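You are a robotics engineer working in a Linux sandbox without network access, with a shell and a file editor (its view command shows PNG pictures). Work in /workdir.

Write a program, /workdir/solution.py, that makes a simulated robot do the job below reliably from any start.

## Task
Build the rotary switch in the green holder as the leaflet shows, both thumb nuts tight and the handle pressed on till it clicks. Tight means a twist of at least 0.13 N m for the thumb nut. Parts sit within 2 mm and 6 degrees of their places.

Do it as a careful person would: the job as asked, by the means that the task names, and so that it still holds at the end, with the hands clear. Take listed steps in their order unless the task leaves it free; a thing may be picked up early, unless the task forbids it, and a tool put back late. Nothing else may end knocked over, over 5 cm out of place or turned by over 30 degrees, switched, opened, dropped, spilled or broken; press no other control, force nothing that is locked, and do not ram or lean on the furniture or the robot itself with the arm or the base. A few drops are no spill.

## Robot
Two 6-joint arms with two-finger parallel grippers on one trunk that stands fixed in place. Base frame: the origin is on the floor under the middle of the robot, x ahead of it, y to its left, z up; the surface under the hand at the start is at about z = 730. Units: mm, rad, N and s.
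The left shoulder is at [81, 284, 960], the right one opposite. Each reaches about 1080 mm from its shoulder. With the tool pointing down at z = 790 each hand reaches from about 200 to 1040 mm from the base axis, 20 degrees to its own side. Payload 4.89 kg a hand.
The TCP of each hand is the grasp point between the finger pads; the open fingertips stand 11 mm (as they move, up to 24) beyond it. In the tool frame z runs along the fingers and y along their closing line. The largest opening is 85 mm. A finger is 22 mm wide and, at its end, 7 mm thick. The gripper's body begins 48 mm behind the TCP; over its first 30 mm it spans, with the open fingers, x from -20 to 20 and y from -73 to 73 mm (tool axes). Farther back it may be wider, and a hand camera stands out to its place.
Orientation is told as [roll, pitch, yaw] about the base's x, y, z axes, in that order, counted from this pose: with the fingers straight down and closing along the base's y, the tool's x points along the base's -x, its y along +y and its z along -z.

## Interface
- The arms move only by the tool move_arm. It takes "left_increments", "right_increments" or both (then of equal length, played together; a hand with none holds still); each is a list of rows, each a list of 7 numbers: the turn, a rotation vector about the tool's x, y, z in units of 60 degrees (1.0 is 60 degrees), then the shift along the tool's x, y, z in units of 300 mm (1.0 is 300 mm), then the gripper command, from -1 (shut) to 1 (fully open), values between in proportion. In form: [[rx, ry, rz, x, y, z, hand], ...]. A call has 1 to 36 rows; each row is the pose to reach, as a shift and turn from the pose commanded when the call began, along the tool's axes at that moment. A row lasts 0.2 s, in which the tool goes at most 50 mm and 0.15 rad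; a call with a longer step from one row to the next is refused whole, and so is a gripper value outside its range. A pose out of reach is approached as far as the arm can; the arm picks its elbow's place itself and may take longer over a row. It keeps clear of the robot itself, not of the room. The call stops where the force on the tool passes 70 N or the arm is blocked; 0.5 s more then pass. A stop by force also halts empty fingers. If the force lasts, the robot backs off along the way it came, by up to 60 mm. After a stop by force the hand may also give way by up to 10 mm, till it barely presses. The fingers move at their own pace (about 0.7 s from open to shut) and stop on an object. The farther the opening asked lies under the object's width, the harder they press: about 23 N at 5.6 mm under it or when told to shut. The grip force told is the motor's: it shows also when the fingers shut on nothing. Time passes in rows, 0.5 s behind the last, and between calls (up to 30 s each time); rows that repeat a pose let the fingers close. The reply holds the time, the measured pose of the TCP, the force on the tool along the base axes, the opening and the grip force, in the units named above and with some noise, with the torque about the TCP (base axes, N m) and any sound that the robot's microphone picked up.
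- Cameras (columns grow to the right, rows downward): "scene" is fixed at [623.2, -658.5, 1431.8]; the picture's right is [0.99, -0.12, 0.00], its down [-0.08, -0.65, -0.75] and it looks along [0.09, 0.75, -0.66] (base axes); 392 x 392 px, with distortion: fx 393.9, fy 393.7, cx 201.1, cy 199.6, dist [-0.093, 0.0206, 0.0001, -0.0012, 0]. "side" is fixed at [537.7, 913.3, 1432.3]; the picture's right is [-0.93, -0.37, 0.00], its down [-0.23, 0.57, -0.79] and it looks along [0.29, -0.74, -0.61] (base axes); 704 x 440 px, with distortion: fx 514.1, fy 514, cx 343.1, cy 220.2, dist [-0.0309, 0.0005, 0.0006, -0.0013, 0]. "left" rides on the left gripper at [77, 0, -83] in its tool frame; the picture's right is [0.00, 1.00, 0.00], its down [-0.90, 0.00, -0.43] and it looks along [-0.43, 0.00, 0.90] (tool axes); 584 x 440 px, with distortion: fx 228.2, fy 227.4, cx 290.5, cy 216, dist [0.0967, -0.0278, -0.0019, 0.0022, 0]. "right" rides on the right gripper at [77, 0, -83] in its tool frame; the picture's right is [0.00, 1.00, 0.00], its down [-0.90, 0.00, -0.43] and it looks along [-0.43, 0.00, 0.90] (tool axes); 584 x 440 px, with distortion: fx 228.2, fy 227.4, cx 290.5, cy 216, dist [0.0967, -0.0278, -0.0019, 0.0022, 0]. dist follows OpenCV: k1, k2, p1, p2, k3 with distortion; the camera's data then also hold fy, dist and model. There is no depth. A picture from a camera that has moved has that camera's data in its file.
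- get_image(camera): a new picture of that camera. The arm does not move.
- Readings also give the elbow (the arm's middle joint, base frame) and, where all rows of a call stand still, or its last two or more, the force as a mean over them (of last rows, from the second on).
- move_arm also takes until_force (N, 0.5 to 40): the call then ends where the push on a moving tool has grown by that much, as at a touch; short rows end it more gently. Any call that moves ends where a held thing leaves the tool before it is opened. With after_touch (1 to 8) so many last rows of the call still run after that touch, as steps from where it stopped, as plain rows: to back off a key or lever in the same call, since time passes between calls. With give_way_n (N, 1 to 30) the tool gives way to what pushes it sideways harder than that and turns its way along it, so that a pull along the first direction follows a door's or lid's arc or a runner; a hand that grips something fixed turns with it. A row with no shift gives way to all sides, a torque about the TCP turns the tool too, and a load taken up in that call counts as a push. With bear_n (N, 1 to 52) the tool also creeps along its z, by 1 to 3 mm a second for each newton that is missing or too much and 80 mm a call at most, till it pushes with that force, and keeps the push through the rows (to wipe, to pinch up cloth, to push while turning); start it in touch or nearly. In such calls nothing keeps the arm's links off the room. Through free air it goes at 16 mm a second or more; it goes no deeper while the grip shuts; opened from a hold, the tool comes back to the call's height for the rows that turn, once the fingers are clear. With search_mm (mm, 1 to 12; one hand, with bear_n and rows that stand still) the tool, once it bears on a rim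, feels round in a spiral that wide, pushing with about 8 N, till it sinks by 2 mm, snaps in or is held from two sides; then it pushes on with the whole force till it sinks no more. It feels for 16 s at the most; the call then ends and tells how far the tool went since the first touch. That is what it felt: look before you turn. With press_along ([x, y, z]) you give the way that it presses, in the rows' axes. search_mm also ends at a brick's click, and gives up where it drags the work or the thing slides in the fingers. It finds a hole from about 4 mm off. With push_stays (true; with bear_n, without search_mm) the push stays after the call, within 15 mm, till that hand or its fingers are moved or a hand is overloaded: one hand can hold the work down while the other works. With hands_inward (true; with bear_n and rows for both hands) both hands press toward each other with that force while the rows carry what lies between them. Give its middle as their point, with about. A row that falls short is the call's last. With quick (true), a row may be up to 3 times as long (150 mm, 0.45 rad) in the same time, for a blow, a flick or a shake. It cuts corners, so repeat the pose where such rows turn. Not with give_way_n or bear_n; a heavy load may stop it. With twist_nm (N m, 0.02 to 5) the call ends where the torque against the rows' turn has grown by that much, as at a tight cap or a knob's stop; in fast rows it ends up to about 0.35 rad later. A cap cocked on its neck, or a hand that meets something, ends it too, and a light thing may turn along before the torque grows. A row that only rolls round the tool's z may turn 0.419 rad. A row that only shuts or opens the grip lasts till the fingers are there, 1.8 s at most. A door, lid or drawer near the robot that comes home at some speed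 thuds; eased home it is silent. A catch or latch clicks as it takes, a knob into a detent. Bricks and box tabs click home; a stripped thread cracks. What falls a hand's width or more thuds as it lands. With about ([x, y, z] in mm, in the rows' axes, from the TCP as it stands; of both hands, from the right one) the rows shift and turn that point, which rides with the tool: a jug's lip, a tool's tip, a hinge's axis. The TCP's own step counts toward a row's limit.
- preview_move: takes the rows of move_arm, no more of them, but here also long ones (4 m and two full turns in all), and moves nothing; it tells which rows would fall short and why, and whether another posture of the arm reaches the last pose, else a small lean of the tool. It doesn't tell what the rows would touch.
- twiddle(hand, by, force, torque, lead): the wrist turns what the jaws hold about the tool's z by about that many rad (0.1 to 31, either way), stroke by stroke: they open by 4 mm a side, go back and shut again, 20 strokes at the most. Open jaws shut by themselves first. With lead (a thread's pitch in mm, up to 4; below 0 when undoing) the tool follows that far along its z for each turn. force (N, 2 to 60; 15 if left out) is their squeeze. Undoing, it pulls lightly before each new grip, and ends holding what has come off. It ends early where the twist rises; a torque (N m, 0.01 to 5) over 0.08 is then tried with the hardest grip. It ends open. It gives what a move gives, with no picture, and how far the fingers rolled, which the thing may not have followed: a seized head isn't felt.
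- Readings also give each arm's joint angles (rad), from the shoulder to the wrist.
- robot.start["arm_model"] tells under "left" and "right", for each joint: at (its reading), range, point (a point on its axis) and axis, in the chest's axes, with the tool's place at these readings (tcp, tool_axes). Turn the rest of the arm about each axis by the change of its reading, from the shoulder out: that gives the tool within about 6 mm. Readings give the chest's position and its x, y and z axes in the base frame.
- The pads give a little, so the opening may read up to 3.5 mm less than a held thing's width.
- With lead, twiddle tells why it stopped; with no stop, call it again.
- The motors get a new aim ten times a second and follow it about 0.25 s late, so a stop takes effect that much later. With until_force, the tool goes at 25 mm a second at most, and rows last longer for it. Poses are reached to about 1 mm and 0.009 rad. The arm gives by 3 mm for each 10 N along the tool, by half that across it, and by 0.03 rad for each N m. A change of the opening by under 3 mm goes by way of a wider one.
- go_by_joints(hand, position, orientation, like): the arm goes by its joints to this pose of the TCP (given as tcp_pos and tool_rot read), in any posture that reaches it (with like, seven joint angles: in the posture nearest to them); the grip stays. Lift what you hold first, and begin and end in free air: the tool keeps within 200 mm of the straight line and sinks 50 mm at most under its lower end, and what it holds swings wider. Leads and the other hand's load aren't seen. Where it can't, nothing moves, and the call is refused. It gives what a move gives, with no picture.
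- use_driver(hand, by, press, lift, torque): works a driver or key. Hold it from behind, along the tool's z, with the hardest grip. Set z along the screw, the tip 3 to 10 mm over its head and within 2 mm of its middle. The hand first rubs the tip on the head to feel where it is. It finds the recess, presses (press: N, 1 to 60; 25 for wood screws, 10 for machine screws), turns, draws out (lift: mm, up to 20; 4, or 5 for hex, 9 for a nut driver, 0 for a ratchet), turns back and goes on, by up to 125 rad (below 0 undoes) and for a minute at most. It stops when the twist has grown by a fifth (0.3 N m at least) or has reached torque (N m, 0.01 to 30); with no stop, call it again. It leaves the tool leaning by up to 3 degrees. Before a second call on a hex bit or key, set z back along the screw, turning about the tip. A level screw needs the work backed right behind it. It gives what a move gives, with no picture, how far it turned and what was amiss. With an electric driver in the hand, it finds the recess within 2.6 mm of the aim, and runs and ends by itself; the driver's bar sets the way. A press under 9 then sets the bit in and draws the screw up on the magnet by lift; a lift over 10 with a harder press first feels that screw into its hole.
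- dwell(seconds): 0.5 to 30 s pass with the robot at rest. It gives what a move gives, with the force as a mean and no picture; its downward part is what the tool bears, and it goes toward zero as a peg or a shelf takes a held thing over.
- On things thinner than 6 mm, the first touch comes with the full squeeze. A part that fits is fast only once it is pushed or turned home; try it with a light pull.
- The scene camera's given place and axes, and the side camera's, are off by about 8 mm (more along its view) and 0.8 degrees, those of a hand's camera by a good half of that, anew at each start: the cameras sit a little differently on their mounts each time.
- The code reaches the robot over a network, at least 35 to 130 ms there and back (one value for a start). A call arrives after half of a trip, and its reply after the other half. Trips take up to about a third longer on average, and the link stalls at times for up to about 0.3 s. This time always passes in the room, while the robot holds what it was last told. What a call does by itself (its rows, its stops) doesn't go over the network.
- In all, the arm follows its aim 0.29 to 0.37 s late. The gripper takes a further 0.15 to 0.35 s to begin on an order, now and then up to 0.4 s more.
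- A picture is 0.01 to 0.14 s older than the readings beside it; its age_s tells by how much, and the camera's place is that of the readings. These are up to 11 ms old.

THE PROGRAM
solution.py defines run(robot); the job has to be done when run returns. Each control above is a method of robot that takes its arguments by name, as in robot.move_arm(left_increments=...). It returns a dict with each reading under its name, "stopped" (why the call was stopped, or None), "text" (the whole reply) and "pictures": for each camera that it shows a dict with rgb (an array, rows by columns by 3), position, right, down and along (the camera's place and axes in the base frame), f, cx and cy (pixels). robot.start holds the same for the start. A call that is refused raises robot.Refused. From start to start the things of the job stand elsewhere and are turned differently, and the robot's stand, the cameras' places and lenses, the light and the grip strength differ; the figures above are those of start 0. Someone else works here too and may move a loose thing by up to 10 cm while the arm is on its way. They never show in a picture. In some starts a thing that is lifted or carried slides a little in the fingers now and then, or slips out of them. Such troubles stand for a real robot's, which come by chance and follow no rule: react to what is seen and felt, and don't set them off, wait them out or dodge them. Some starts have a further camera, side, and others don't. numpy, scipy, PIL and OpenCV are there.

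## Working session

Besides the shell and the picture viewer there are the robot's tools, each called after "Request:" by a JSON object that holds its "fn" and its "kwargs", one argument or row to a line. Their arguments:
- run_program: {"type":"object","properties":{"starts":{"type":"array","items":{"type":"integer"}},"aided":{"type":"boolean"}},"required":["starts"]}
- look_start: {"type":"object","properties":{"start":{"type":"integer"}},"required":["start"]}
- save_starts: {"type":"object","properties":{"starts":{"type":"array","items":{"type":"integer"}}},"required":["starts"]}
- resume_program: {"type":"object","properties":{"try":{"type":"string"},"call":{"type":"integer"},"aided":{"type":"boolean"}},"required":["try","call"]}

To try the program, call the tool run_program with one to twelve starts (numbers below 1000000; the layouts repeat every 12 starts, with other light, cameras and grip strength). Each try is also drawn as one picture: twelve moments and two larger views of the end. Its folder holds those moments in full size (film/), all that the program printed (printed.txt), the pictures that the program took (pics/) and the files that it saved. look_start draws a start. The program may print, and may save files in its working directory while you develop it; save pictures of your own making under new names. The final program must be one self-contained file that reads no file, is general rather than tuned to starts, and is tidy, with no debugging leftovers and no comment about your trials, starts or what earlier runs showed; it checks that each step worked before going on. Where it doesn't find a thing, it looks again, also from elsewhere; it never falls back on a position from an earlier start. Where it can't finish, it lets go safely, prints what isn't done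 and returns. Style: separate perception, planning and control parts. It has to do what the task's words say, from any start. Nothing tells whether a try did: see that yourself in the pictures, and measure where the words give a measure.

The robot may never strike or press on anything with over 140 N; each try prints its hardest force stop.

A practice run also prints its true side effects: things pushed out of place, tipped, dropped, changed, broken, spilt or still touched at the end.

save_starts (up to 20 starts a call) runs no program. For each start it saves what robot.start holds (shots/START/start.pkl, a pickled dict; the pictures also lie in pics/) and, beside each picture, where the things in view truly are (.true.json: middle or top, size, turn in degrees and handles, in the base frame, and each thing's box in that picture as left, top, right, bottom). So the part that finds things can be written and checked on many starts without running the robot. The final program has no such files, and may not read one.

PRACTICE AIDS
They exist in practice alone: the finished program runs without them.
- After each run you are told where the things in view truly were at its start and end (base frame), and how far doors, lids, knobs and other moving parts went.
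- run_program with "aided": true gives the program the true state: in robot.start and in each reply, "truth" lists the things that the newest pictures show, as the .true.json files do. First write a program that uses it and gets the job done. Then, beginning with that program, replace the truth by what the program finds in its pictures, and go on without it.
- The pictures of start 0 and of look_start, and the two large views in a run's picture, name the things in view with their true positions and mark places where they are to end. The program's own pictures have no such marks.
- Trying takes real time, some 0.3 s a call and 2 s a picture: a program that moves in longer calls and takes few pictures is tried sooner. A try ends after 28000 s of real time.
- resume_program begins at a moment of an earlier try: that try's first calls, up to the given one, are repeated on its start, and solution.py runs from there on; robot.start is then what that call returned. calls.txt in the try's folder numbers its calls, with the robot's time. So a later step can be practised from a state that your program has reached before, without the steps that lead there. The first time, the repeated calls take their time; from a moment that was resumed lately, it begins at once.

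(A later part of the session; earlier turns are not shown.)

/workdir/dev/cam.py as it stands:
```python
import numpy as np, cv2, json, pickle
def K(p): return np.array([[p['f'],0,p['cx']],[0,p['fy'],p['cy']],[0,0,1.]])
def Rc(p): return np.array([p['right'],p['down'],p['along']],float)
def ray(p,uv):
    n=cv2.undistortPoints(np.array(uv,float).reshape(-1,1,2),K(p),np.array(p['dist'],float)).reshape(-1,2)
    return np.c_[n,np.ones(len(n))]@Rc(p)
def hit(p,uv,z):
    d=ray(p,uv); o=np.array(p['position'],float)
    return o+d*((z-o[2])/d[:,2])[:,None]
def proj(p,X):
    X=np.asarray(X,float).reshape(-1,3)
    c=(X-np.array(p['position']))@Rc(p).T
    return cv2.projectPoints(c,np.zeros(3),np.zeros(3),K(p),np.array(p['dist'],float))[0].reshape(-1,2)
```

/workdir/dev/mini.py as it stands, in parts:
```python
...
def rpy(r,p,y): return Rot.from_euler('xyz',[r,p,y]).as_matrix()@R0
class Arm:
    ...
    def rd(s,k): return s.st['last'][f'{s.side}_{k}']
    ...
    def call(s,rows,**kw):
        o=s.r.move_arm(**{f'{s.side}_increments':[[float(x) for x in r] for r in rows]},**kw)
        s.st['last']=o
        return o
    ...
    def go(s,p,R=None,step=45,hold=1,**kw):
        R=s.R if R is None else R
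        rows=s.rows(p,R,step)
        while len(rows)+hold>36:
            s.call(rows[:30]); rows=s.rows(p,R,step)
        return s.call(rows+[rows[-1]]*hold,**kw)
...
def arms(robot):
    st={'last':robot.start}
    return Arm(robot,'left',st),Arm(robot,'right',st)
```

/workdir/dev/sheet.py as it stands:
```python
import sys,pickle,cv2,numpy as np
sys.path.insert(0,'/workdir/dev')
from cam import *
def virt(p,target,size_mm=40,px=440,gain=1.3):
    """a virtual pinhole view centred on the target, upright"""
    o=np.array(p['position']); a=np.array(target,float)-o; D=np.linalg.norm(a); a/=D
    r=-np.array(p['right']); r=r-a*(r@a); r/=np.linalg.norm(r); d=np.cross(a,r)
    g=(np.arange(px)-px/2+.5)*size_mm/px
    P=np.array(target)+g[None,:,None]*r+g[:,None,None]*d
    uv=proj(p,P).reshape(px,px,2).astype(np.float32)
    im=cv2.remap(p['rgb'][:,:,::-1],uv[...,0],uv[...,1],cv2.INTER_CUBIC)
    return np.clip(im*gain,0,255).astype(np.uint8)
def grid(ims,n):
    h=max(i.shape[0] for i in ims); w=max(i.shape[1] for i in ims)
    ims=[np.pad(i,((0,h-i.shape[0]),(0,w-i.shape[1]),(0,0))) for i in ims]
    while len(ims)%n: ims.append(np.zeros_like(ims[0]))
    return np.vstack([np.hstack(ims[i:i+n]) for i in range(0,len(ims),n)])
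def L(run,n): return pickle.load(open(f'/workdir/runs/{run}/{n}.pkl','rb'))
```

```bash
cd /workdir; cat > dev/e4.py <<'EOF'
def run(robot):
    L,A=arms(robot)
    log=[]
    C=[A.p,A.R]
    def cmd(p,R,tag,n=1,hold=0,**kw):
        d=C[1].T@(np.array(p,float)-C[0]); w=Rot.from_matrix(C[1].T@R).as_rotvec()
        n=max(n,int(np.ceil(max(np.linalg.norm(d)/45,np.linalg.norm(w)/0.14))))
        rows=[list(w*k/n/(np.pi/3))+list(d*k/n/300)+[A.g] for k in range(1,n+1)]
        o=A.call(rows+[rows[-1]]*hold,**kw); C[0]=np.array(p,float); C[1]=R
        log.append((tag,C[0].copy(),R,A.p,np.array(A.rd('tool_rot')),np.array(A.rd('joint angles')),o['time']))
    T=np.array([650,-50,900.]); R=rpy(0,0,0)
    L.go([500,450,1050])
    cmd(T,R,'start',hold=3)
    for ax in range(3):
        for k in list(range(1,21))+list(range(19,-1,-1)):
            cmd(T+np.eye(3)[ax]*0.25*k,R,'xyz'[ax])
    for ax in range(3):
        for k in list(range(1,11))+list(range(9,-1,-1)):
            cmd(T,rpy(*(np.eye(3)[ax]*0.002*k)),'rpw'[ax])
    rng=np.random.default_rng(0)
    for k in range(12):
        cmd(T+rng.normal(0,10,3),R,'away',hold=2)
        cmd(T,R,'back',hold=2)
    for k in range(8):
        cmd(T+[0,0,10],R,'up',hold=2)
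        cmd(T,R,'down',n=5,hold=2)
    for k in range(8):
        cmd(T+[0.25*k,0,0],R,'give',hold=2,give_way_n=10)
    for k in range(8):
        cmd(T+[0,0.25*k,0],R,'until',hold=2,until_force=10)
    pickle.dump((log,robot.start['arm_model']),open('log.pkl','wb'))
EOF
cat dev/mini.py dev/e4.py > solution.py
```

```text
(no output)
```

Request:
{"fn": "run_program", "kwargs": {
  "starts": [2]
}}

```text
start 2: the program ran to its end; ended at 248 s after 238 calls; force stops 0; side effects: none; picture: runs/007_start2/film.png
truly, at the start (base frame, mm): rear plate middle [706.0, 354.0, 771.0], turned 150.0 degrees; flat spindle middle [755.0, -80.0, 778.0], turned -90.0 degrees; contact deck middle [573.0, 352.0, 737.0], turned 46.0 degrees; red cam middle [670.0, 199.0, 735.0], turned 89.0 degrees; contact bridge middle [563.0, -116.0, 735.0], turned -67.0 degrees; contact bridge middle [349.0, -163.0, 735.0], turned -50.0 degrees; contact deck middle [755.0, 41.0, 737.0], turned 13.0 degrees; yellow cam middle [583.0, -354.0, 735.0], turned 126.0 degrees; contact bridge middle [866.0, -223.0, 735.0], turned 52.0 degrees; contact bridge middle [595.0, -100.0, 735.0], turned 151.0 degrees; contact deck middle [831.0, 441.0, 737.0], turned 80.0 degrees; blue cam middle [537.0, -190.0, 735.0], turned 43.0 degrees; contact bridge middle [384.0, -251.0, 735.0], turned 59.0 degrees; contact bridge middle [537.0, -35.0, 735.0], turned -147.0 degrees; front plate middle [743.0, 202.0, 738.0], turned 161.0 degrees; marking plate middle [540.0, 67.0, 734.0], turned -75.0 degrees
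truly, at the end (base frame, mm): rear plate middle [706.0, 354.0, 771.0], turned 150.0 degrees; flat spindle middle [755.0, -80.0, 778.0], turned -90.0 degrees; contact deck middle [573.0, 352.0, 737.0], turned 46.0 degrees; red cam middle [670.0, 199.0, 735.0], turned 89.0 degrees; contact bridge middle [563.0, -116.0, 735.0], turned -67.0 degrees; contact bridge middle [349.0, -163.0, 735.0], turned -50.0 degrees; contact deck middle [755.0, 41.0, 737.0], turned 13.0 degrees; yellow cam middle [583.0, -354.0, 735.0], turned 126.0 degrees; contact bridge middle [866.0, -223.0, 735.0], turned 52.0 degrees; contact bridge middle [595.0, -100.0, 735.0], turned 151.0 degrees; contact deck middle [831.0, 441.0, 737.0], turned 80.0 degrees; blue cam middle [537.0, -190.0, 735.0], turned 43.0 degrees; contact bridge middle [384.0, -251.0, 735.0], turned 59.0 degrees; contact bridge middle [537.0, -35.0, 735.0], turned -147.0 degrees; front plate middle [743.0, 202.0, 738.0], turned 161.0 degrees; marking plate middle [540.0, 67.0, 734.0], turned -75.0 degrees
```

```bash
cd /workdir; python3 -c "
import pickle,numpy as np
import matplotlib
" 2>&1; python3 -c "
import pickle,numpy as np,glob
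log,am=pickle.load(open(glob.glob('runs/007*/log.pkl')[0],'rb'))
T=log[0][1]
np.set_printoptions(suppress=True,linewidth=200)
prev=None
for tag,c,R,p,r,q,t in log:
    s=' '.join('%5.1f'%v for v in p-T)+' |'+' '.join('%3d'%round(v*1000) for v in r)+' |'+' '.join('%3d'%round(v*1000) for v in np.delete(q-log[0][5],2))
    if tag in 'xy' or tag in ('back','down','give','until','p','w'): print(tag,' '.join('%5.2f'%v for v in c-T) if tag not in 'rpw' else '', '>',s)
"
```

```text
Traceback (most recent call last):
  File "<string>", line 3, in <module>
    import matplotlib
ModuleNotFoundError: No module named 'matplotlib'
x  0.25  0.00  0.00 >  -0.6  -1.2  -0.3 |  0   0   0 |  0   2  -4  -1   0   0
x  0.50  0.00  0.00 >   0.5  -0.7  -0.1 |  0   0   0 |  0   4  -9  -1   0   2
x  0.75  0.00  0.00 >   0.4  -0.7  -0.2 |  0   0   0 |  0   4  -7  -1   0   2
x  1.00  0.00  0.00 >   0.4  -0.7  -0.2 |  0   0   0 |  0   4  -7  -1   0   2
x  1.25  0.00  0.00 >   1.2   0.0   0.9 |  0   0   0 |  2   5 -12  -5   0   2
x  1.50  0.00  0.00 >   1.2  -0.1   0.9 |  0   0   0 |  0   5 -12  -5   0   2
x  1.75  0.00  0.00 >   1.2  -0.1   0.9 |  0   0   0 |  0   5 -12  -5   0   2
x  2.00  0.00  0.00 >   1.2  -0.1   0.9 |  0   0   0 |  0   5 -12  -5   0   2
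x  2.25  0.00  0.00 >   1.0  -1.5   0.9 |  0   0   0 | -2   4  -9  -3   0   0
x  2.50  0.00  0.00 >   2.0  -0.8   1.2 |  0   0   0 |  0   5 -14  -7   0   0
x  2.75  0.00  0.00 >   2.0  -0.8   1.2 |  0   0   0 |  0   5 -14  -7   0   0
x  3.00  0.00  0.00 >   1.9  -1.0   0.0 |  0   0   0 |  0   7 -12  -3   0   0
x  3.25  0.00  0.00 >   1.9  -1.0   0.1 |  0   0   0 |  0   7 -12  -3   0   0
x  3.50  0.00  0.00 >   1.9  -0.9   0.0 |  0   0   0 |  0   7 -12  -3   0   0
x  3.75  0.00  0.00 >   2.9  -0.2  -1.1 |  0   0   0 |  0  11 -16  -3   0   0
x  4.00  0.00  0.00 >   2.9  -0.2  -1.0 |  0   0   0 |  0   9 -14  -3   0   0
x  4.25  0.00  0.00 >   2.9  -0.2  -1.0 |  0   0   0 |  0   9 -14  -3   0   0
x  4.50  0.00  0.00 >   2.7  -0.4   0.1 |  0   0   0 |  0   9 -16  -5   0   0
x  4.75  0.00  0.00 >   2.7  -0.4   0.1 |  0   0   0 |  0   9 -16  -5   0   0
x  5.00  0.00  0.00 >   2.7  -0.4   0.1 |  0   0   0 |  0   9 -16  -5   0   0
x  4.75  0.00  0.00 >   3.6   0.1  -0.2 |  0   0   0 |  0  11 -19  -7   0   0
x  4.50  0.00  0.00 >   3.7   0.1  -0.1 |  0   0   0 |  0  11 -19  -7   0   0
x  4.25  0.00  0.00 >   3.7   0.1  -0.1 |  0   0   0 |  0  11 -19  -7   0   0
x  4.00  0.00  0.00 >   3.7   0.1  -0.1 |  0   0   0 |  0  11 -19  -7   0   0
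x  3.75  0.00  0.00 >   3.7   0.1  -0.1 |  0   0   0 |  0  11 -19  -7   0   0
x  3.50  0.00  0.00 >   3.7   0.1  -0.1 |  0   0   0 |  0  11 -19  -7   0   0
x  3.25  0.00  0.00 >   3.7   0.1  -0.1 |  0   0   0 |  0  11 -19  -7   0   0
x  3.00  0.00  0.00 >   2.3   0.5   0.2 |  0   0   0 |  2   9 -18  -5   0   2
x  2.75  0.00  0.00 >   1.7  -0.2   0.0 |  0   0   0 |  0   7 -14  -5   0   2
x  2.50  0.00  0.00 >   1.7  -0.1   0.0 |  0   0   0 |  0   7 -14  -5   0   2
x  2.25  0.00  0.00 >   1.7  -0.1   0.0 |  0   0   0 |  0   7 -14  -5   0   2
x  2.00  0.00  0.00 >   1.3   0.6  -0.9 |  0   0   0 |  2   7 -12  -3   0   2
x  1.75  0.00  0.00 >   1.4   0.5  -0.7 |  0   0   0 |  2   7 -12  -3   0   2
x  1.50  0.00  0.00 >   1.4   0.5  -0.8 |  0   0   0 |  2   7 -12  -3   0   2
x  1.25  0.00  0.00 >   0.5   0.0  -0.6 |  0   0   0 |  2   5  -9  -1   0   2
x  1.00  0.00  0.00 >   0.5   0.0  -0.6 |  0   0   0 |  2   5  -9  -1   0   2
x  0.75  0.00  0.00 >   0.5   0.0  -0.6 |  0   0   0 |  2   5  -9  -1   0   2
x  0.50  0.00  0.00 >  -0.3  -0.6  -0.8 |  0   0   0 |  2   4  -5   0   0   2
x  0.25  0.00  0.00 >   0.6  -0.2  -0.7 |  0   0   0 |  2   5  -9  -1   0   2
x  0.00  0.00  0.00 >   0.6  -0.2  -0.6 |  0   0   0 |  2   5  -9  -1   0   2
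y  0.00  0.25  0.00 >   0.5  -0.2  -0.7 |  0   0   0 |  2   5  -9  -1   0   2
y  0.00  0.50  0.00 >   0.6  -0.2  -0.7 |  0   0   0 |  2   5  -9  -1   0   2
y  0.00  0.75  0.00 >   0.6  -0.2  -0.7 |  0   0   0 |  2   5  -9  -1   0   2
y  0.00  1.00  0.00 >  -0.1   0.7  -0.5 |  0   0   0 |  3   5  -9  -1   0   3
y  0.00  1.25  0.00 >  -0.4   1.4   0.3 |  0   0   0 |  3   4 -11  -3   0   5
y  0.00  1.50  0.00 >  -0.4   1.4   0.2 |  0   0   0 |  3   5 -11  -3   0   5
y  0.00  1.75  0.00 >  -0.4   1.4   0.2 |  0   0   0 |  3   5 -11  -3   0   5
y  0.00  2.00  0.00 >  -0.4   1.4   0.2 |  0   0   0 |  3   5 -11  -3   0   5
y  0.00  2.25  0.00 >  -0.4   1.4   0.2 |  0   0   0 |  3   5 -11  -3   0   5
y  0.00  2.50  0.00 >   0.5   2.4  -0.7 |  0   0   0 |  5   7 -12  -3   0   5
y  0.00  2.75  0.00 >  -0.2   3.1   0.5 |  0   0   0 |  5   7 -14  -5   0   7
y  0.00  3.00  0.00 >  -0.6   3.9   0.4 |  0   0   0 |  7   7 -14  -5   0   9
y  0.00  3.25  0.00 >  -0.5   3.8  -0.4 |  0   0   0 |  7   7 -14  -3   0   7
y  0.00  3.50  0.00 >  -0.5   3.8  -0.3 |  0   0   0 |  7   7 -14  -3   0   7
y  0.00  3.75  0.00 >  -0.5   3.8  -0.4 |  0   0   0 |  7   7 -14  -3   0   7
y  0.00  4.00  0.00 >  -0.5   3.8  -0.3 |  0   0   0 |  7   7 -14  -3   0   7
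y  0.00  4.25  0.00 >  -1.4   3.6  -0.3 |  0   0   0 |  7   5  -9  -1   0   7
y  0.00  4.50  0.00 >  -1.4   3.6  -0.3 |  0   0   0 |  7   5 -11  -1   0   7
y  0.00  4.75  0.00 >  -0.8   4.2  -0.4 |  0   0   0 |  7   7 -14  -3   0   7
y  0.00  5.00  0.00 >  -0.8   4.1  -0.4 |  0   0   0 |  7   7 -14  -3   0   7
y  0.00  4.75  0.00 >  -0.8   4.1  -0.4 |  0   0   0 |  7   7 -14  -3   0   7
y  0.00  4.50  0.00 >  -0.8   4.1  -0.4 |  0   0   0 |  7   7 -14  -3   0   7
y  0.00  4.25  0.00 >  -1.5   3.3  -0.4 |  0   0   0 |  7   5  -9  -1   0   7
y  0.00  4.00  0.00 >  -0.1   3.0  -0.4 |  0   0   0 |  5   7 -14  -3   0   7
y  0.00  3.75  0.00 >  -0.2   3.2  -0.3 |  0   0   0 |  7   7 -14  -3   0   7
y  0.00  3.50  0.00 >  -1.1   2.6  -0.2 |  0   0   0 |  5   5  -9  -3   0   7
y  0.00  3.25  0.00 >  -1.1   2.7  -0.2 |  0   0   0 |  5   5 -11  -3   0   7
y  0.00  3.00  0.00 >  -1.1   2.6  -0.2 |  0   0   0 |  5   5 -11  -3   0   7
y  0.00  2.75  0.00 >  -1.1   2.7  -0.2 |  0   0   0 |  5   5 -11  -3   0   7
y  0.00  2.50  0.00 >  -0.3   1.9  -0.3 |  0   0   0 |  3   5 -11  -3   0   5
y  0.00  2.25  0.00 >  -0.4   1.9  -0.4 |  0   0   0 |  5   5 -11  -3   0   5
y  0.00  2.00  0.00 >  -0.4   1.9  -0.4 |  0   0   0 |  5   5 -11  -3   0   5
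y  0.00  1.75  0.00 >  -0.4   1.9  -0.3 |  0   0   0 |  5   5 -11  -3   0   5
y  0.00  1.50  0.00 >   0.1   0.9  -0.1 |  0   0   0 |  3   5 -11  -3   0   3
y  0.00  1.25  0.00 >  -0.8   0.4   0.7 |  0   0   0 |  3   2  -7  -3   0   3
y  0.00  1.00  0.00 >  -0.6   0.6   0.6 |  0   0   0 |  3   2  -9  -3   0   3
y  0.00  0.75  0.00 >  -0.5   0.5  -0.7 |  0   0   0 |  3   4  -7  -1   0   3
y  0.00  0.50  0.00 >  -0.5   0.5  -0.6 |  0   0   0 |  3   4  -7  -1   0   3
y  0.00  0.25  0.00 >   0.2  -0.1  -0.4 |  0   0   0 |  2   4  -7  -1   0   2
y  0.00  0.00  0.00 >   0.2  -0.1  -0.4 |  0   0   0 |  2   4  -7  -1   0   2
p  >   0.0   0.6   0.6 |  2  -2   0 |  2   2  -7   0   0   3
p  >   0.0   0.6   0.7 | -4   5   0 |  3   7 -16 -14   2   3
p  >  -0.2   0.9  -0.5 | -4   5   0 |  3   7 -16 -12   2   3
p  >  -0.2   0.9  -0.4 | -4   5   0 |  3   7 -14 -12   2   3
p  >  -0.2   0.9  -0.4 | -4   5   0 |  3   7 -14 -12   2   3
p  >  -0.2   0.8  -0.4 |  4  10   0 |  0   7 -16 -14  -7   0
p  >  -0.2   0.8  -0.4 |  4  10   0 |  0   7 -16 -14  -7   0
p  >  -0.2   0.9  -0.5 |  0  17   0 |  0  11 -25 -28  -5   2
p  >  -0.9   0.1   0.6 |  0  17   0 |  0   7 -21 -28  -5   0
p  >  -0.9   0.1   0.5 |  0  17   0 |  0   9 -21 -28  -5   0
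p  >  -0.9   0.1   0.5 |  0  17   0 |  0   9 -21 -28  -5   0
p  >  -0.9   0.1  -0.4 |  0  17   0 |  0   9 -21 -26  -5   0
p  >  -0.2  -0.6  -0.6 |  0  17   0 | -2   9 -21 -26  -5  -2
p  >  -0.2  -0.9  -1.5 |  0  17   0 | -2  11 -19 -24  -5  -2
p  >  -0.1  -0.9  -1.1 |  5   9   0 | -2   5 -11 -10  -7  -2
p  >   0.8  -0.1  -1.1 |  3  11   0 | -2   9 -16 -14  -7  -2
p  >   0.7  -0.3   0.0 | -4   5   0 |  2   7 -16 -12   2   2
p  >   0.7  -0.2  -0.1 | -4   5   0 |  2   7 -16 -12   2   2
p  >   0.7  -0.2  -0.1 | -4   5   0 |  2   7 -16 -12   2   2
p  >   0.8   0.0   1.0 |  2  -2   0 |  2   2  -9  -1   0   2
w  >  -0.1  -0.8  -0.1 |  2  -2   0 |  0   2  -4   2   0   0
w  >   0.0  -0.7   0.0 |  2  -2   0 |  0   2  -4   2   0   0
w  >  -0.7   0.4  -0.1 |  2  -2   9 |  2   2  -4   2   0  -7
w  >  -0.6   0.3  -0.1 |  2  -2   9 |  2   2  -4   2   0  -7
w  >  -0.1  -0.8   0.9 |  2  -2   9 |  0   0  -5   0   0  -7
w  >  -0.2  -0.6   0.7 |  2  -2   9 |  0   0  -5   0   0  -7
w  >  -0.1  -0.6   0.7 |  2  -2   9 |  0   0  -5   0   0  -7
w  >  -0.1  -0.6   0.7 |  2  -2  18 |  0   0  -5   0   0 -16
w  >  -0.1  -0.6   0.7 |  2  -2  18 |  0   0  -5   0   0 -16
w  >  -0.1  -0.6   0.7 |  2  -2  18 |  0   0  -5   0   0 -16
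w  >  -0.2  -0.8  -0.3 |  2  -2  18 |  0   2  -4   2   0 -16
w  >   0.0  -0.5   0.7 |  2  -2  18 |  0   0  -5   0   0 -16
w  >  -0.4   0.3  -0.1 |  2  -2  18 |  2   2  -4   2   0 -16
w  >  -0.3   0.1   0.0 |  2  -2   9 |  2   2  -4   2   0  -7
w  >  -0.3   0.1   0.0 |  2  -2   9 |  2   2  -4   2   0  -7
w  >   0.1   0.8   0.0 |  2  -2   9 |  2   4  -7   0   0  -7
w  >   0.1   0.8   0.0 |  2  -2   9 |  2   4  -7   0   0  -7
w  >  -0.7   0.2  -0.2 |  2  -2   9 |  2   2  -4   2   0  -7
w  >  -0.6   0.2  -0.1 |  2  -2   0 |  2   2  -4   2   0   2
w  >  -0.7   0.1  -1.2 |  2  -2   0 |  2   2  -4   4   0   2
back  0.00  0.00  0.00 >  -0.7  -0.5  -1.5 |  2  -2   0 |  2   2  -2   6   0   2
back  0.00  0.00  0.00 >  -0.7  -0.3  -1.4 |  2  -2   0 |  2   2  -2   6   0   2
back  0.00  0.00  0.00 >   0.0  -0.1  -2.5 |  2  -2   0 |  2   5  -4   7   0   2
back  0.00  0.00  0.00 >  -1.5   0.0  -2.2 |  2  -2   0 |  2   2   2   7   0   3
back  0.00  0.00  0.00 >   0.8   1.3  -1.2 |  2  -2   0 |  3   7  -9   2   0   3
back  0.00  0.00  0.00 >   0.5   0.2  -1.5 |  2  -2   0 |  2   5  -5   4   0   2
back  0.00  0.00  0.00 >  -0.2  -0.5  -0.6 |  2  -2   0 |  2   2  -4   4   0   2
back  0.00  0.00  0.00 >   0.3  -0.5   0.7 |  2  -2   0 |  0   2  -7   0   0   2
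back  0.00  0.00  0.00 >  -1.1  -1.2   0.5 |  2  -2   0 |  0  -2   0   2   0   0
back  0.00  0.00  0.00 >  -1.0  -2.2   1.0 |  2  -2   0 |  0  -3   0   2   0   0
back  0.00  0.00  0.00 >  -1.1  -1.0   1.2 |  2  -2   0 |  0  -2  -2   0   0   2
back  0.00  0.00  0.00 >  -1.9  -0.5   0.3 |  2  -2   0 |  2  -2   0   2   0   2
down  0.00  0.00  0.00 >   0.1  -0.7  -0.4 |  2  -2   0 |  0   2  -4   2   0   0
down  0.00  0.00  0.00 >  -0.2   0.0  -0.4 |  2  -2   0 |  2   4  -5   2   0   2
down  0.00  0.00  0.00 >   0.4   0.5   0.0 |  2  -2   0 |  2   4  -9   0   0   2
down  0.00  0.00  0.00 >  -0.5   0.8  -1.1 |  2  -2   0 |  3   4  -5   4   0   3
down  0.00  0.00  0.00 >  -0.7  -0.7   0.1 |  2  -2   0 |  0   0  -2   2   0   2
down  0.00  0.00  0.00 >   0.2  -0.7  -0.4 |  2  -2   0 |  0   4  -5   2   0   0
down  0.00  0.00  0.00 >  -1.1  -0.3  -0.3 |  2  -2   0 |  2   0  -2   4   0   2
down  0.00  0.00  0.00 >  -1.0   0.3  -0.1 |  2  -2   0 |  2   2  -4   2   0   3
give  0.00  0.00  0.00 >  -1.0   0.3  -0.1 |  2  -2   0 |  2   2  -4   2   0   3
give  0.25  0.00  0.00 >  -1.0   0.3   0.0 |  2  -2   0 |  2   2  -4   2   0   3
give  0.50  0.00  0.00 >  -1.0   0.3  -0.1 |  2  -2   0 |  2   2  -4   2   0   3
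give  0.75  0.00  0.00 >  -0.1   0.9  -0.3 |  2  -2   0 |  3   4  -7   2   0   3
give  1.00  0.00  0.00 >  -0.1   0.9  -0.2 |  2  -2   0 |  3   4  -7   2   0   3
give  1.25  0.00  0.00 >  -0.1   0.9  -0.2 |  2  -2   0 |  3   4  -7   2   0   3
give  1.50  0.00  0.00 >   0.4  -0.1  -0.2 |  2  -2   0 |  2   4  -7   2   0   2
give  1.75  0.00  0.00 >   0.4   0.0  -0.2 |  2  -2   0 |  2   4  -7   2   0   2
until  0.00  0.00  0.00 >  -1.1   0.6  -1.3 |  2  -2   0 |  2   2  -2   6   0   3
until  0.00  0.25  0.00 >  -1.1   0.6  -1.3 |  2  -2   0 |  2   2  -2   6   0   3
until  0.00  0.50  0.00 >  -0.9   0.2  -0.3 |  2  -2   0 |  2   2  -4   2   0   3
until  0.00  0.75  0.00 >  -1.4   1.1  -0.2 |  2  -2   0 |  3   2  -4   2   0   3
until  0.00  1.00  0.00 >  -1.4   1.1  -0.2 |  2  -2   0 |  3   2  -4   2   0   3
until  0.00  1.25  0.00 >  -1.4   1.1  -0.2 |  2  -2   0 |  3   2  -4   2   0   3
until  0.00  1.50  0.00 >  -1.0   2.3  -0.2 |  2  -2   0 |  5   4  -7   2   0   5
until  0.00  1.75  0.00 >  -0.9   2.3  -0.2 |  2  -2   0 |  5   4  -7   2   0   5
```

```bash
cd /workdir; python3 -c "
import sys,glob; sys.path.insert(0,'dev')
from sheet import *
from scipy.spatial.transform import Rotation as Rot
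np.set_printoptions(suppress=True,precision=2,linewidth=200)
import os
fs=sorted(glob.glob('runs/005_start2/*_*.pkl'),key=os.path.getmtime)
M=[]
for f in fs:
    p=pickle.load(open(f,'rb'))
    M.append(p['R'].T@Rc(p).T)
m=Rot.from_matrix(M).mean(); print(np.round(m.as_matrix(),5).tolist())
for f,mm in zip(fs,M):
    p=pickle.load(open(f,'rb'))
    R=Rc(p).T@m.as_matrix().T
    print(f.split('/')[-1][:-4].ljust(10),p['tcp'],p['position']-R@[76.9,0,-82.75]-p['tcp'],Rot.from_matrix(R@p['R'].T).as_rotvec()*1000,p['age_s'])
" | awk 'NR%2==1'
```

```text
[[0.00034, -0.90269, -0.43029], [1.0, 9e-05, 0.0006], [-0.0005, -0.43029, 0.90269]]
bridge_1   [ 435.8 -281.2  771.8] [ 1.03  0.98 -0.17] [-0.36  0.13  0.59] 0.045
bridge_3   [ 414.5 -198.4  769.3] [0.98 0.45 0.01] [0.01 0.05 0.2 ] 0.023
ycam_1     [ 618.6 -402.9  771.4] [ 1.26  0.7  -0.4 ] [-0.92  1.18 -0.51] 0.037
ycam_3     [ 633.3 -318.   771.6] [ 1.14  0.68 -0.07] [1.75 0.2  0.09] 0.038
nut_1      [ 716.9 -331.7  769.9] [ 0.71  0.86 -0.18] [ 0.61  0.52 -0.12] 0.046
nut_3      [ 657.6 -389.2  773.3] [ 1.14  0.88 -0.49] [-0.62  0.97  0.02] 0.044
bcam_1     [ 580.7 -233.4  772.3] [ 0.81  0.78 -0.34] [ 0.3   0.5  -0.18] 0.053
bcam_3     [ 582.3 -145.8  775.8] [ 1.05  0.67 -0.18] [ 0.13 -0.22 -0.92] 0.024
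handle_1   [ 818.5 -177.7  786.9] [ 1.16  0.83 -0.19] [0.58 1.93 0.52] 0.049
handle_3   [ 774.1 -176.8  834.1] [ 0.86  1.02 -0.18] [ 0.2   0.03 -0.43] 0.047
handle_5   [ 723.5 -207.3  774.9] [ 1.14  0.96 -0.08] [ 0.65  0.57 -0.56] 0.025
spindle_1  [813.9 -78.9 834.6] [0.84 0.57 0.08] [0.5  0.33 0.02] 0.026
spindle_3  [786.  -78.7 839.6] [ 0.73  0.27 -0.14] [0.03 1.53 0.44] 0.023
deck_0     [640.3 286.6 830.9] [-0.14  0.36 -0.04] [0.12 1.91 0.75] 0.038
deck_2     [638.3 415.2 835.9] [-0.05  0.27 -0.  ] [ 0.17  0.41 -0.55] 0.04
deck_4     [504.5 418.6 770.3] [ 0.08  0.17 -0.06] [ 2.34 -0.27 -0.69] 0.035
rcam_0     [566.  315.3 878.4] [0.06 0.37 0.  ] [1.1  1.65 0.89] 0.028
rcam_2     [760.4 199.4 766.6] [-0.01  0.31 -0.01] [ 0.76  0.17 -0.71] 0.053
mark_0     [565.7 -25.3 773.9] [-0.19  0.69 -0.15] [ 0.08  1.4  -1.37] 0.024
mark_2     [627.   89.8 775. ] [-0.13  0.46 -0.09] [0.35 1.08 0.26] 0.045
holder_0   [724.9  61.4 792.8] [-0.12  0.35 -0.05] [-0.19  0.63  0.36] 0.047
holder_2   [644.5  79.3 881.2] [-0.01  0.47  0.28] [ 1.95  0.35 -0.35] 0.022
holder_4   [649.4 107.1 784.3] [ 0.24  0.43 -0.05] [-0.25  1.08  0.27] 0.034
front_1    [803.  183.4 771.4] [-0.36  0.35  0.04] [0.71 0.44 0.98] 0.028
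front_3    [766.5 263.1 769.8] [-0.06  0.2  -0.12] [ 0.19 -0.01 -1.34] 0.036
front_5    [739.5 194.4 879.3] [0.11 0.69 0.26] [-0.07  1.02  1.56] 0.03
rear_1     [745.2 423.1 819.8] [ 0.18  0.52 -0.31] [0.95 0.34 0.15] 0.039
rear_3     [698.9 358.  836.9] [-0.43  0.3  -0.28] [ 0.37  0.18 -0.16] 0.041
grip_0     [ 600.9  -21.4 1041.7] [ 1.31  0.64 -0.15] [1.29 0.98 0.5 ] 0.047
grip_2     [ 600.9  -21.4 1041.7] [ 1.31  0.74 -0.15] [1.29 0.98 0.5 ] 0.052
grip_4     [ 600.9  -21.4 1041.7] [ 1.3   0.74 -0.25] [1.29 0.98 0.6 ] 0.028
```

```bash
cd /workdir; cat > dev/meas.py <<'EOF'
"""offline: measure part sizes and mount errors from the close-ups"""
import sys,glob,pickle; sys.path.insert(0,'/workdir/dev')
import numpy as np, cv2
from scipy.spatial.transform import Rotation as Rot
from sheet import L,grid
np.set_printoptions(suppress=True,precision=2,linewidth=200)
class Prism:
    def __init__(s,w,h,r,z0,z1,at=(0,0),hollow=False,top=1,bottom=.3,walls=.5,n=None):
        s.__dict__.update(locals())
    def outline(s,n):
        t=(np.arange(n)+.5)/n
        if s.r is None:
            a=t*2*np.pi; p=np.c_[np.cos(a)*s.w/2,np.sin(a)*s.h/2]; nn=np.c_[np.cos(a)/s.w,np.sin(a)/s.h]
            return p+s.at,nn/np.linalg.norm(nn,axis=1)[:,None]
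        P=[];N=[]
        k=n//4; kc=3 if s.r>1.5 else 0; m=0 if kc else 0.8
        for q in range(4):
            a,b=(s.w/2,s.h/2) if q%2==0 else (s.h/2,s.w/2)
            u=np.linspace(-1,1,k)*(b-s.r-m)
            p=np.c_[np.full(k,a),u]; nn=np.tile([1.,0],(k,1))
            an=(np.arange(kc)+.5)/max(kc,1)*np.pi/2; c=np.c_[np.cos(an),np.sin(an)]
            p=np.r_[p,[a-s.r,b-s.r]+c*s.r]; nn=np.r_[nn,c]
            R=Rot.from_euler('z',q*np.pi/2).as_matrix()[:2,:2]
            P.append(p@R.T);N.append(nn@R.T)
        return np.concatenate(P)+s.at,np.concatenate(N)
    def inside(s,X):
        x=np.abs(X[...,0]-s.at[0]);y=np.abs(X[...,1]-s.at[1])
        if s.r is None: i=(x/s.w)**2+(y/s.h)**2<.25
        else: i=np.hypot(np.maximum(x-s.w/2+s.r,0),np.maximum(y-s.h/2+s.r,0))<=s.r+1e-6
        return i&(X[...,2]>s.z0-1e-3*s.hollow)&(X[...,2]<s.z1+1e-3*s.hollow)
def solid(M,X):
    o=np.zeros(X.shape[:-1],bool)
    for p in M:
        i=p.inside(X); o=o&~i if p.hollow else o|i
    return o
def edges(M,eye):
    P=[];T=[];W=[]
    for p in M:
        xy,n=p.outline(p.n or 48); t=np.c_[-n[:,1],n[:,0],0*n[:,0]]
        for z,w in ((p.z1,p.top),(p.z0,p.bottom)):
            if w: P.append(np.c_[xy,np.full(len(xy),z)]);T.append(t);W.append(np.full(len(xy),w))
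        if p.walls and not p.hollow:
            xy,n=p.outline(400); d=xy-eye[:2]; c=np.array(p.at)-eye[:2]
            a=np.arctan2(c[0]*d[:,1]-c[1]*d[:,0],d@c)
            for k in (a.argmin(),a.argmax()):
                z=p.z0+(p.z1-p.z0)*np.linspace(.15,.85,8)
                P.append(np.c_[np.tile(xy[k],(8,1)),z]);T.append(np.tile([0,0,1.],(8,1)));W.append(np.full(8,p.walls*(not p.inside(np.array([*eye[:2],(p.z0+p.z1)/2])))))
    return np.concatenate(P),np.concatenate(T),np.concatenate(W)
STEPS=np.r_[np.arange(1.2,12,.8),np.arange(12,110,1.5)]
def visible(M,P,eye):
    d=eye-P; d/=np.linalg.norm(d,axis=1)[:,None]
    side=np.cross(d,[0,0,1.])
    return solid(M,P[:,None]+d[:,None]*STEPS[None,:,None]).sum(1)<1
def campose(p,E):
    R=np.array([p['right'],p['down'],p['along']],float).T
    R=Rot.from_matrix(R).as_matrix()
    return np.array(p['position'])+R@E[:3],R@Rot.from_rotvec(E[3:6]/1000).as_matrix()
def project(p,o,R,X):
    c=(X-o)@R; x=c[:,0]/c[:,2];y=c[:,1]/c[:,2]; k1,k2,p1,p2,k3=p['dist']; r=x*x+y*y; g=1+k1*r+k2*r*r
    uv=np.c_[p['f']*(x*g+2*p1*x*y+p2*(r+2*x*x))+p['cx'],p['fy']*(y*g+p1*(r+2*y*y)+2*p2*x*y)+p['cy']]
    uv[(r>2.9)|(c[:,2]<0)]=-1000
    return uv
def search(img,uv,nrm,rng):
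    s=np.arange(-rng-1,rng+1.01,.5); tan=np.c_[-nrm[:,1],nrm[:,0]]
    prof=0
    for t in (-1,0,1):
        q=(uv[:,None]+t*tan[:,None]+s[None,:,None]*nrm[:,None]).astype(np.float32)
        prof=prof+cv2.remap(img,q[...,0],q[...,1],cv2.INTER_CUBIC)/3
    g=np.linalg.norm(prof[:,2:]-prof[:,:-2],axis=2); s=s[1:-1]
    pk=(g[:,1:-1]>=g[:,2:])&(g[:,1:-1]>g[:,:-2])
    k=(g[:,1:-1]*pk*np.exp(-.5*(s[1:-1]/(rng*.7))**2)).argmax(1)+1; i=np.arange(len(g))
    a,b,c=g[i,k-1],g[i,k],g[i,k+1]
    off=s[k]+.25*(a-c)/np.minimum(a-2*b+c,-1e-6)
    return off,b*pk[i,k-1]
def geom(p,E,pose,M):
    o,R=campose(p,E); Ro=Rot.from_euler('z',pose[3],degrees=True).as_matrix(); eye=(o-pose[:3])@Ro
    P,T,W=edges(M,eye)
    return o,R,Ro,eye,P,T,W
def fit(views,unpack,x,sig,ranges=(8,5,3,2,2,1.5,1.5),verbose=True):
    """views: list of (pic,key); unpack(x,key,pic)->(E,pose,model)"""
    x0=x.copy()
    for rng in ranges:
        obs=[]
        for p,key in views:
            E,pose,M=unpack(x,key,p); o,R,Ro,eye,P,T,W=geom(p,E,pose,M)
            uv=project(p,o,R,P@Ro.T+pose[:3]); t=project(p,o,R,(P+T*.1)@Ro.T+pose[:3])-uv
            ok=visible(M,P,eye)&(W>0)&(uv>4).all(1)&(uv[:,0]<580)&(uv[:,1]<436)&(np.linalg.norm(t,axis=1)>.02)
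            if 'mask' in p: ok&=p['mask'][np.clip(uv[:,1].astype(int),0,439),np.clip(uv[:,0].astype(int),0,583)]
            t=t[ok];t/=np.linalg.norm(t,axis=1)[:,None]; n=np.c_[-t[:,1],t[:,0]]
            off,g=search(p['img'],uv[ok],n,rng)
            obs.append((ok,uv[ok]+off[:,None]*n,n,W[ok]*np.clip(g/12,0,1)))
        def res(x):
            r=[]
            for (p,key),(ok,m,n,w) in zip(views,obs):
                E,pose,M=unpack(x,key,p); o,R,Ro,eye,P,T,W=geom(p,E,pose,M)
                r.append(((project(p,o,R,P[ok]@Ro.T+pose[:3])-m)*n).sum(1))
            return np.concatenate(r)
        w0=np.concatenate([o[3] for o in obs]); r=res(x)
        J=np.stack([(res(x+np.eye(len(x))[i]*.01)-r)/.01 for i in range(len(x))],1); dx=0*x
        for it in range(6):
            w=w0/(1+((r+J@dx)/(rng*.2))**2)/.3**2
            H=J.T@(J*w[:,None])+np.diag(1/sig**2)
            dx=-np.linalg.solve(H,J.T@(w*r)+(x-x0)/sig**2)
        x=x+dx
    r=res(x)
    if verbose:
        k=0
        print('median |r| per view',np.array([np.median(np.abs(a[w>.5])) if (w>.5).any() else -1 for a,w in zip(np.split(r,np.cumsum([len(o[3]) for o in obs])[:-1]),[o[3] for o in obs])]))
    return x,np.sqrt(np.diag(np.linalg.inv(H)))
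def overlay(p,E,pose,M,px=400,gain=1.4):
    o,R,Ro,eye,P,T,W=geom(p,E,pose,M); uv=project(p,o,R,P@Ro.T+pose[:3])[visible(M,P,eye)&(W>0)]
    uv=uv[uv[:,0]>-500]
    c=(uv.min(0)+uv.max(0))/2; s=px/((uv.max(0)-uv.min(0)).max()*1.25); A=np.array([[s,0,px/2-s*c[0]],[0,s,px/2-s*c[1]]])
    im=np.clip(cv2.warpAffine(p['rgb'][:,:,::-1],A,(px,px),flags=cv2.INTER_CUBIC)*gain,0,255).astype(np.uint8)
    for q in uv@A[:,:2].T+A[:,2]: cv2.circle(im,(int(q[0]*16),int(q[1]*16)),16,(0,255,0),-1,cv2.LINE_AA,4)
    return im[::-1,::-1]
def load(run,n):
    p=L(run,n); p['img']=p['rgb'].astype(np.float32); return p
MODELS=dict(
 deck=([76,56,4,15,6.2,30,17,10,18.5,25.5,24,4,14,11,4.5],lambda d:[Prism(d[0],d[1],d[2],0,d[3],n=80)]+[Prism(d[4],d[4],None,0,d[3],(s*d[5],0),True,bottom=0,n=16) for s in (-1,1)]+[Prism(d[6],d[7],.01,d[3]-d[14],d[3],(0,s*d[8]),True,bottom=0,n=32) for s in (-1,1)]+[Prism(d[9],d[10],d[11],d[3]-d[14],d[3],hollow=True,bottom=0),Prism(d[12],d[13],2,0,d[3]-d[14],hollow=True,bottom=0,n=32)]),
 holder=([120,96,5,16,77,57,8],lambda d:[Prism(d[0],d[1],d[2],0,d[3],n=100,bottom=.1),Prism(d[4],d[5],.01,d[3]-d[6],d[3],hollow=True,bottom=.3,n=80)]),
 mark=([40,52,4,8,20,17],lambda d:[Prism(d[0],d[1],d[2],0,d[3]),Prism(d[4],d[5],.01,0,d[3],hollow=True,bottom=0)]),
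 front=([76,56,4,11,6.2,30,19,16,17,14,11],lambda d:[Prism(d[0],d[1],d[2],0,d[3],n=80)]+[Prism(d[4],d[4],None,0,d[3],(s*d[5],0),True,bottom=0,n=16) for s in (-1,1)]+[Prism(d[6],d[7],.01,d[3],d[8],bottom=.2),Prism(d[9],d[10],2,0,d[8],hollow=True,bottom=0,n=32)]),
 rear=([76,56,4,18,5,30,81,10.8,7.8],lambda d:[Prism(d[0],d[1],d[2],0,d[3],n=80)]+[Prism(d[4],d[4],None,d[3],d[6],(s*d[5],0),top=.1,bottom=0,walls=1,n=12) for s in (-1,1)]+[Prism(d[7],d[8],.01,8,d[3],hollow=True,bottom=0,n=24)]),
 rcam=([24,17,11,10.8,7.8],lambda d:[Prism(d[0],d[1],None,0,d[2]),Prism(d[3],d[4],.01,0,d[2],hollow=True,bottom=0,n=32)]),
 bridge=([16,9,1,11,14,5],lambda d:[Prism(d[0],d[1],d[2],0,d[3]),Prism(d[4],d[5],.01,d[3]-.01,d[3],bottom=0,walls=0,n=32)]),
 nut=([18,12,5],lambda d:[Prism(d[0],d[0],None,0,d[1]),Prism(d[2],d[2],None,0,d[1],hollow=True,bottom=0,n=16)]),
 handle=([36,12,4,26,10,24],lambda d:[Prism(d[0],d[1],d[2],d[4],d[3]),Prism(d[5],d[5],None,0,d[4],top=.5)]),
 stand=([44,44,4,20,10,7,92],lambda d:[Prism(d[0],d[1],d[2],0,d[3]),Prism(d[4],d[5],.5,d[3],d[6],bottom=0,walls=1)]),
)
MODELS['ycam']=([19,22,11,10.8,7.8],MODELS['rcam'][1]);MODELS['bcam']=([22,20,11,10.8,7.8],MODELS['rcam'][1])
def joint(run,objs,E,ranges,free_dims=True,esig=1,zsig=1e-3):
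    x=list(E);sig=[5*esig]*3+[10*esig]*3; idx={}; views=[]
    for n,(pose,ks,*pre) in objs.items():
        d=MODELS[n][0]; idx[n]=len(x); x+=list(pose)+list(d); sig+=[10,10,zsig,10]+[2 if free_dims else 1e-3]*len(d)
        views+=[(load(run,f'{pre[0] if pre else n}_{k}'),n) for k in ks]
    def unpack(x,n,p):
        i=idx[n]; return x[:6],x[i:i+4],MODELS[n][1](x[i+4:i+4+len(MODELS[n][0])])
    x,s=fit(views,unpack,np.array(x,float),np.array(sig,float),ranges)
    print('E',x[:6],'+-',s[:6])
    for n,i in idx.items():
        k=len(MODELS[n][0]); print(n,x[i:i+4],x[i+4:i+4+k]); objs[n]=(x[i:i+4],)+tuple(objs[n][1:])
        if free_dims: MODELS[n]=(list(x[i+4:i+4+k]),MODELS[n][1])
    return x[:6],[overlay(p,*unpack(x,n,p)) for p,n in views]
EOF
cat > dev/m1.py <<'EOF'
from meas import *
r='005_start2'
objs=dict(deck=([573,352,730,46],[0,1,2,3,4,5]),mark=([540,67,730,-75],[0,1,2,3]),holder=([645,60,730,90],[0,1,3,4]))
E,ims=joint(r,objs,np.zeros(6),(14,10,8,5,3),False)
E,ims=joint(r,objs,E,(5,3,3,2,2,1.5,1.5))
objs.update(front=([743,202,730,161],[0,1,2,3]),rear=([706,354,730,150],[1,2,3,4]),rcam=([670,199,730,89],[2,3]))
E,ims=joint(r,objs,E,(5,3,3,2,2,1.5,1.5))
cv2.imwrite('/workdir/tmp/a.png',grid([cv2.resize(i,(320,320)) for i in ims],6))
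EOF
cd dev; time python3 m1.py
```

```text
median |r| per view [0.5  0.62 0.51 0.59 0.9  0.69 0.77 0.76 0.93 0.78 1.54 1.77 1.75 1.56]
E [-1.12 -0.22 -6.88 -0.17  6.25  0.73] +- [0.04 0.02 0.02 0.18 0.45 0.31]
deck [572.53 352.32 730.    47.07] [76.  56.   4.  15.   6.2 30.  17.  10.  18.5 25.5 24.   4.  14.  11.   4.5]
mark [539.83  67.04 730.   -74.19] [40. 52.  4.  8. 20. 17.]
holder [640.31  55.68 730.    90.55] [120.  96.   5.  16.  77.  57.   8.]
median |r| per view [0.14 0.39 0.13 0.18 0.19 0.13 0.36 0.13 0.16 0.26 0.13 0.29 0.16 0.22]
E [-0.79 -0.58 -6.54 -0.38  2.27  2.  ] +- [0.03 0.05 0.06 0.22 0.36 0.26]
deck [572.52 352.24 730.    46.89] [75.41 55.65  3.56 14.67  6.28 30.9  16.96  9.99 18.97 26.04 24.11  4.17 14.84 11.91  4.5 ]
mark [539.9   67.04 730.   -74.35] [39.64 51.65  3.58  7.43 20.93 17.97]
holder [640.    55.26 730.    90.47] [124.2   99.52   6.16  17.37  76.99  56.92   8.22]
median |r| per view [0.13 0.44 0.13 0.21 0.28 0.14 0.31 0.15 0.26 0.28 0.17 0.21 0.13 0.21 0.23 0.32 0.37 0.23 0.31 0.14 0.19 0.18 0.15 0.08]
E [-0.57 -0.46 -6.74 -0.37 -0.79  3.86] +- [0.02 0.04 0.05 0.19 0.25 0.2 ]
deck [572.51 352.21 730.    46.71] [75.5  55.72  3.59 14.77  6.28 30.95 16.98 10.01 18.99 26.08 24.14  4.18 14.86 11.93  4.51]
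mark [539.92  67.07 730.   -74.53] [39.67 51.71  3.51  7.53 20.94 18.03]
holder [640.    55.22 730.    90.28] [124.33  99.63   5.22  17.51  77.05  56.98   8.2 ]
front [743.33 202.9  730.   160.67] [76.06 55.87  3.97 10.48  6.29 31.08 19.96 16.88 16.54 14.13 11.05]
rear [705.66 354.76 730.   150.09] [75.66 55.92  4.21 17.6   4.34 30.96 80.26 10.29  7.57]
rcam [670.61 199.3  730.    89.36] [23.82 16.93 10.34 10.9   7.67]
real	1m39.099s
user	1m25.860s
sys	0m3.764s
```

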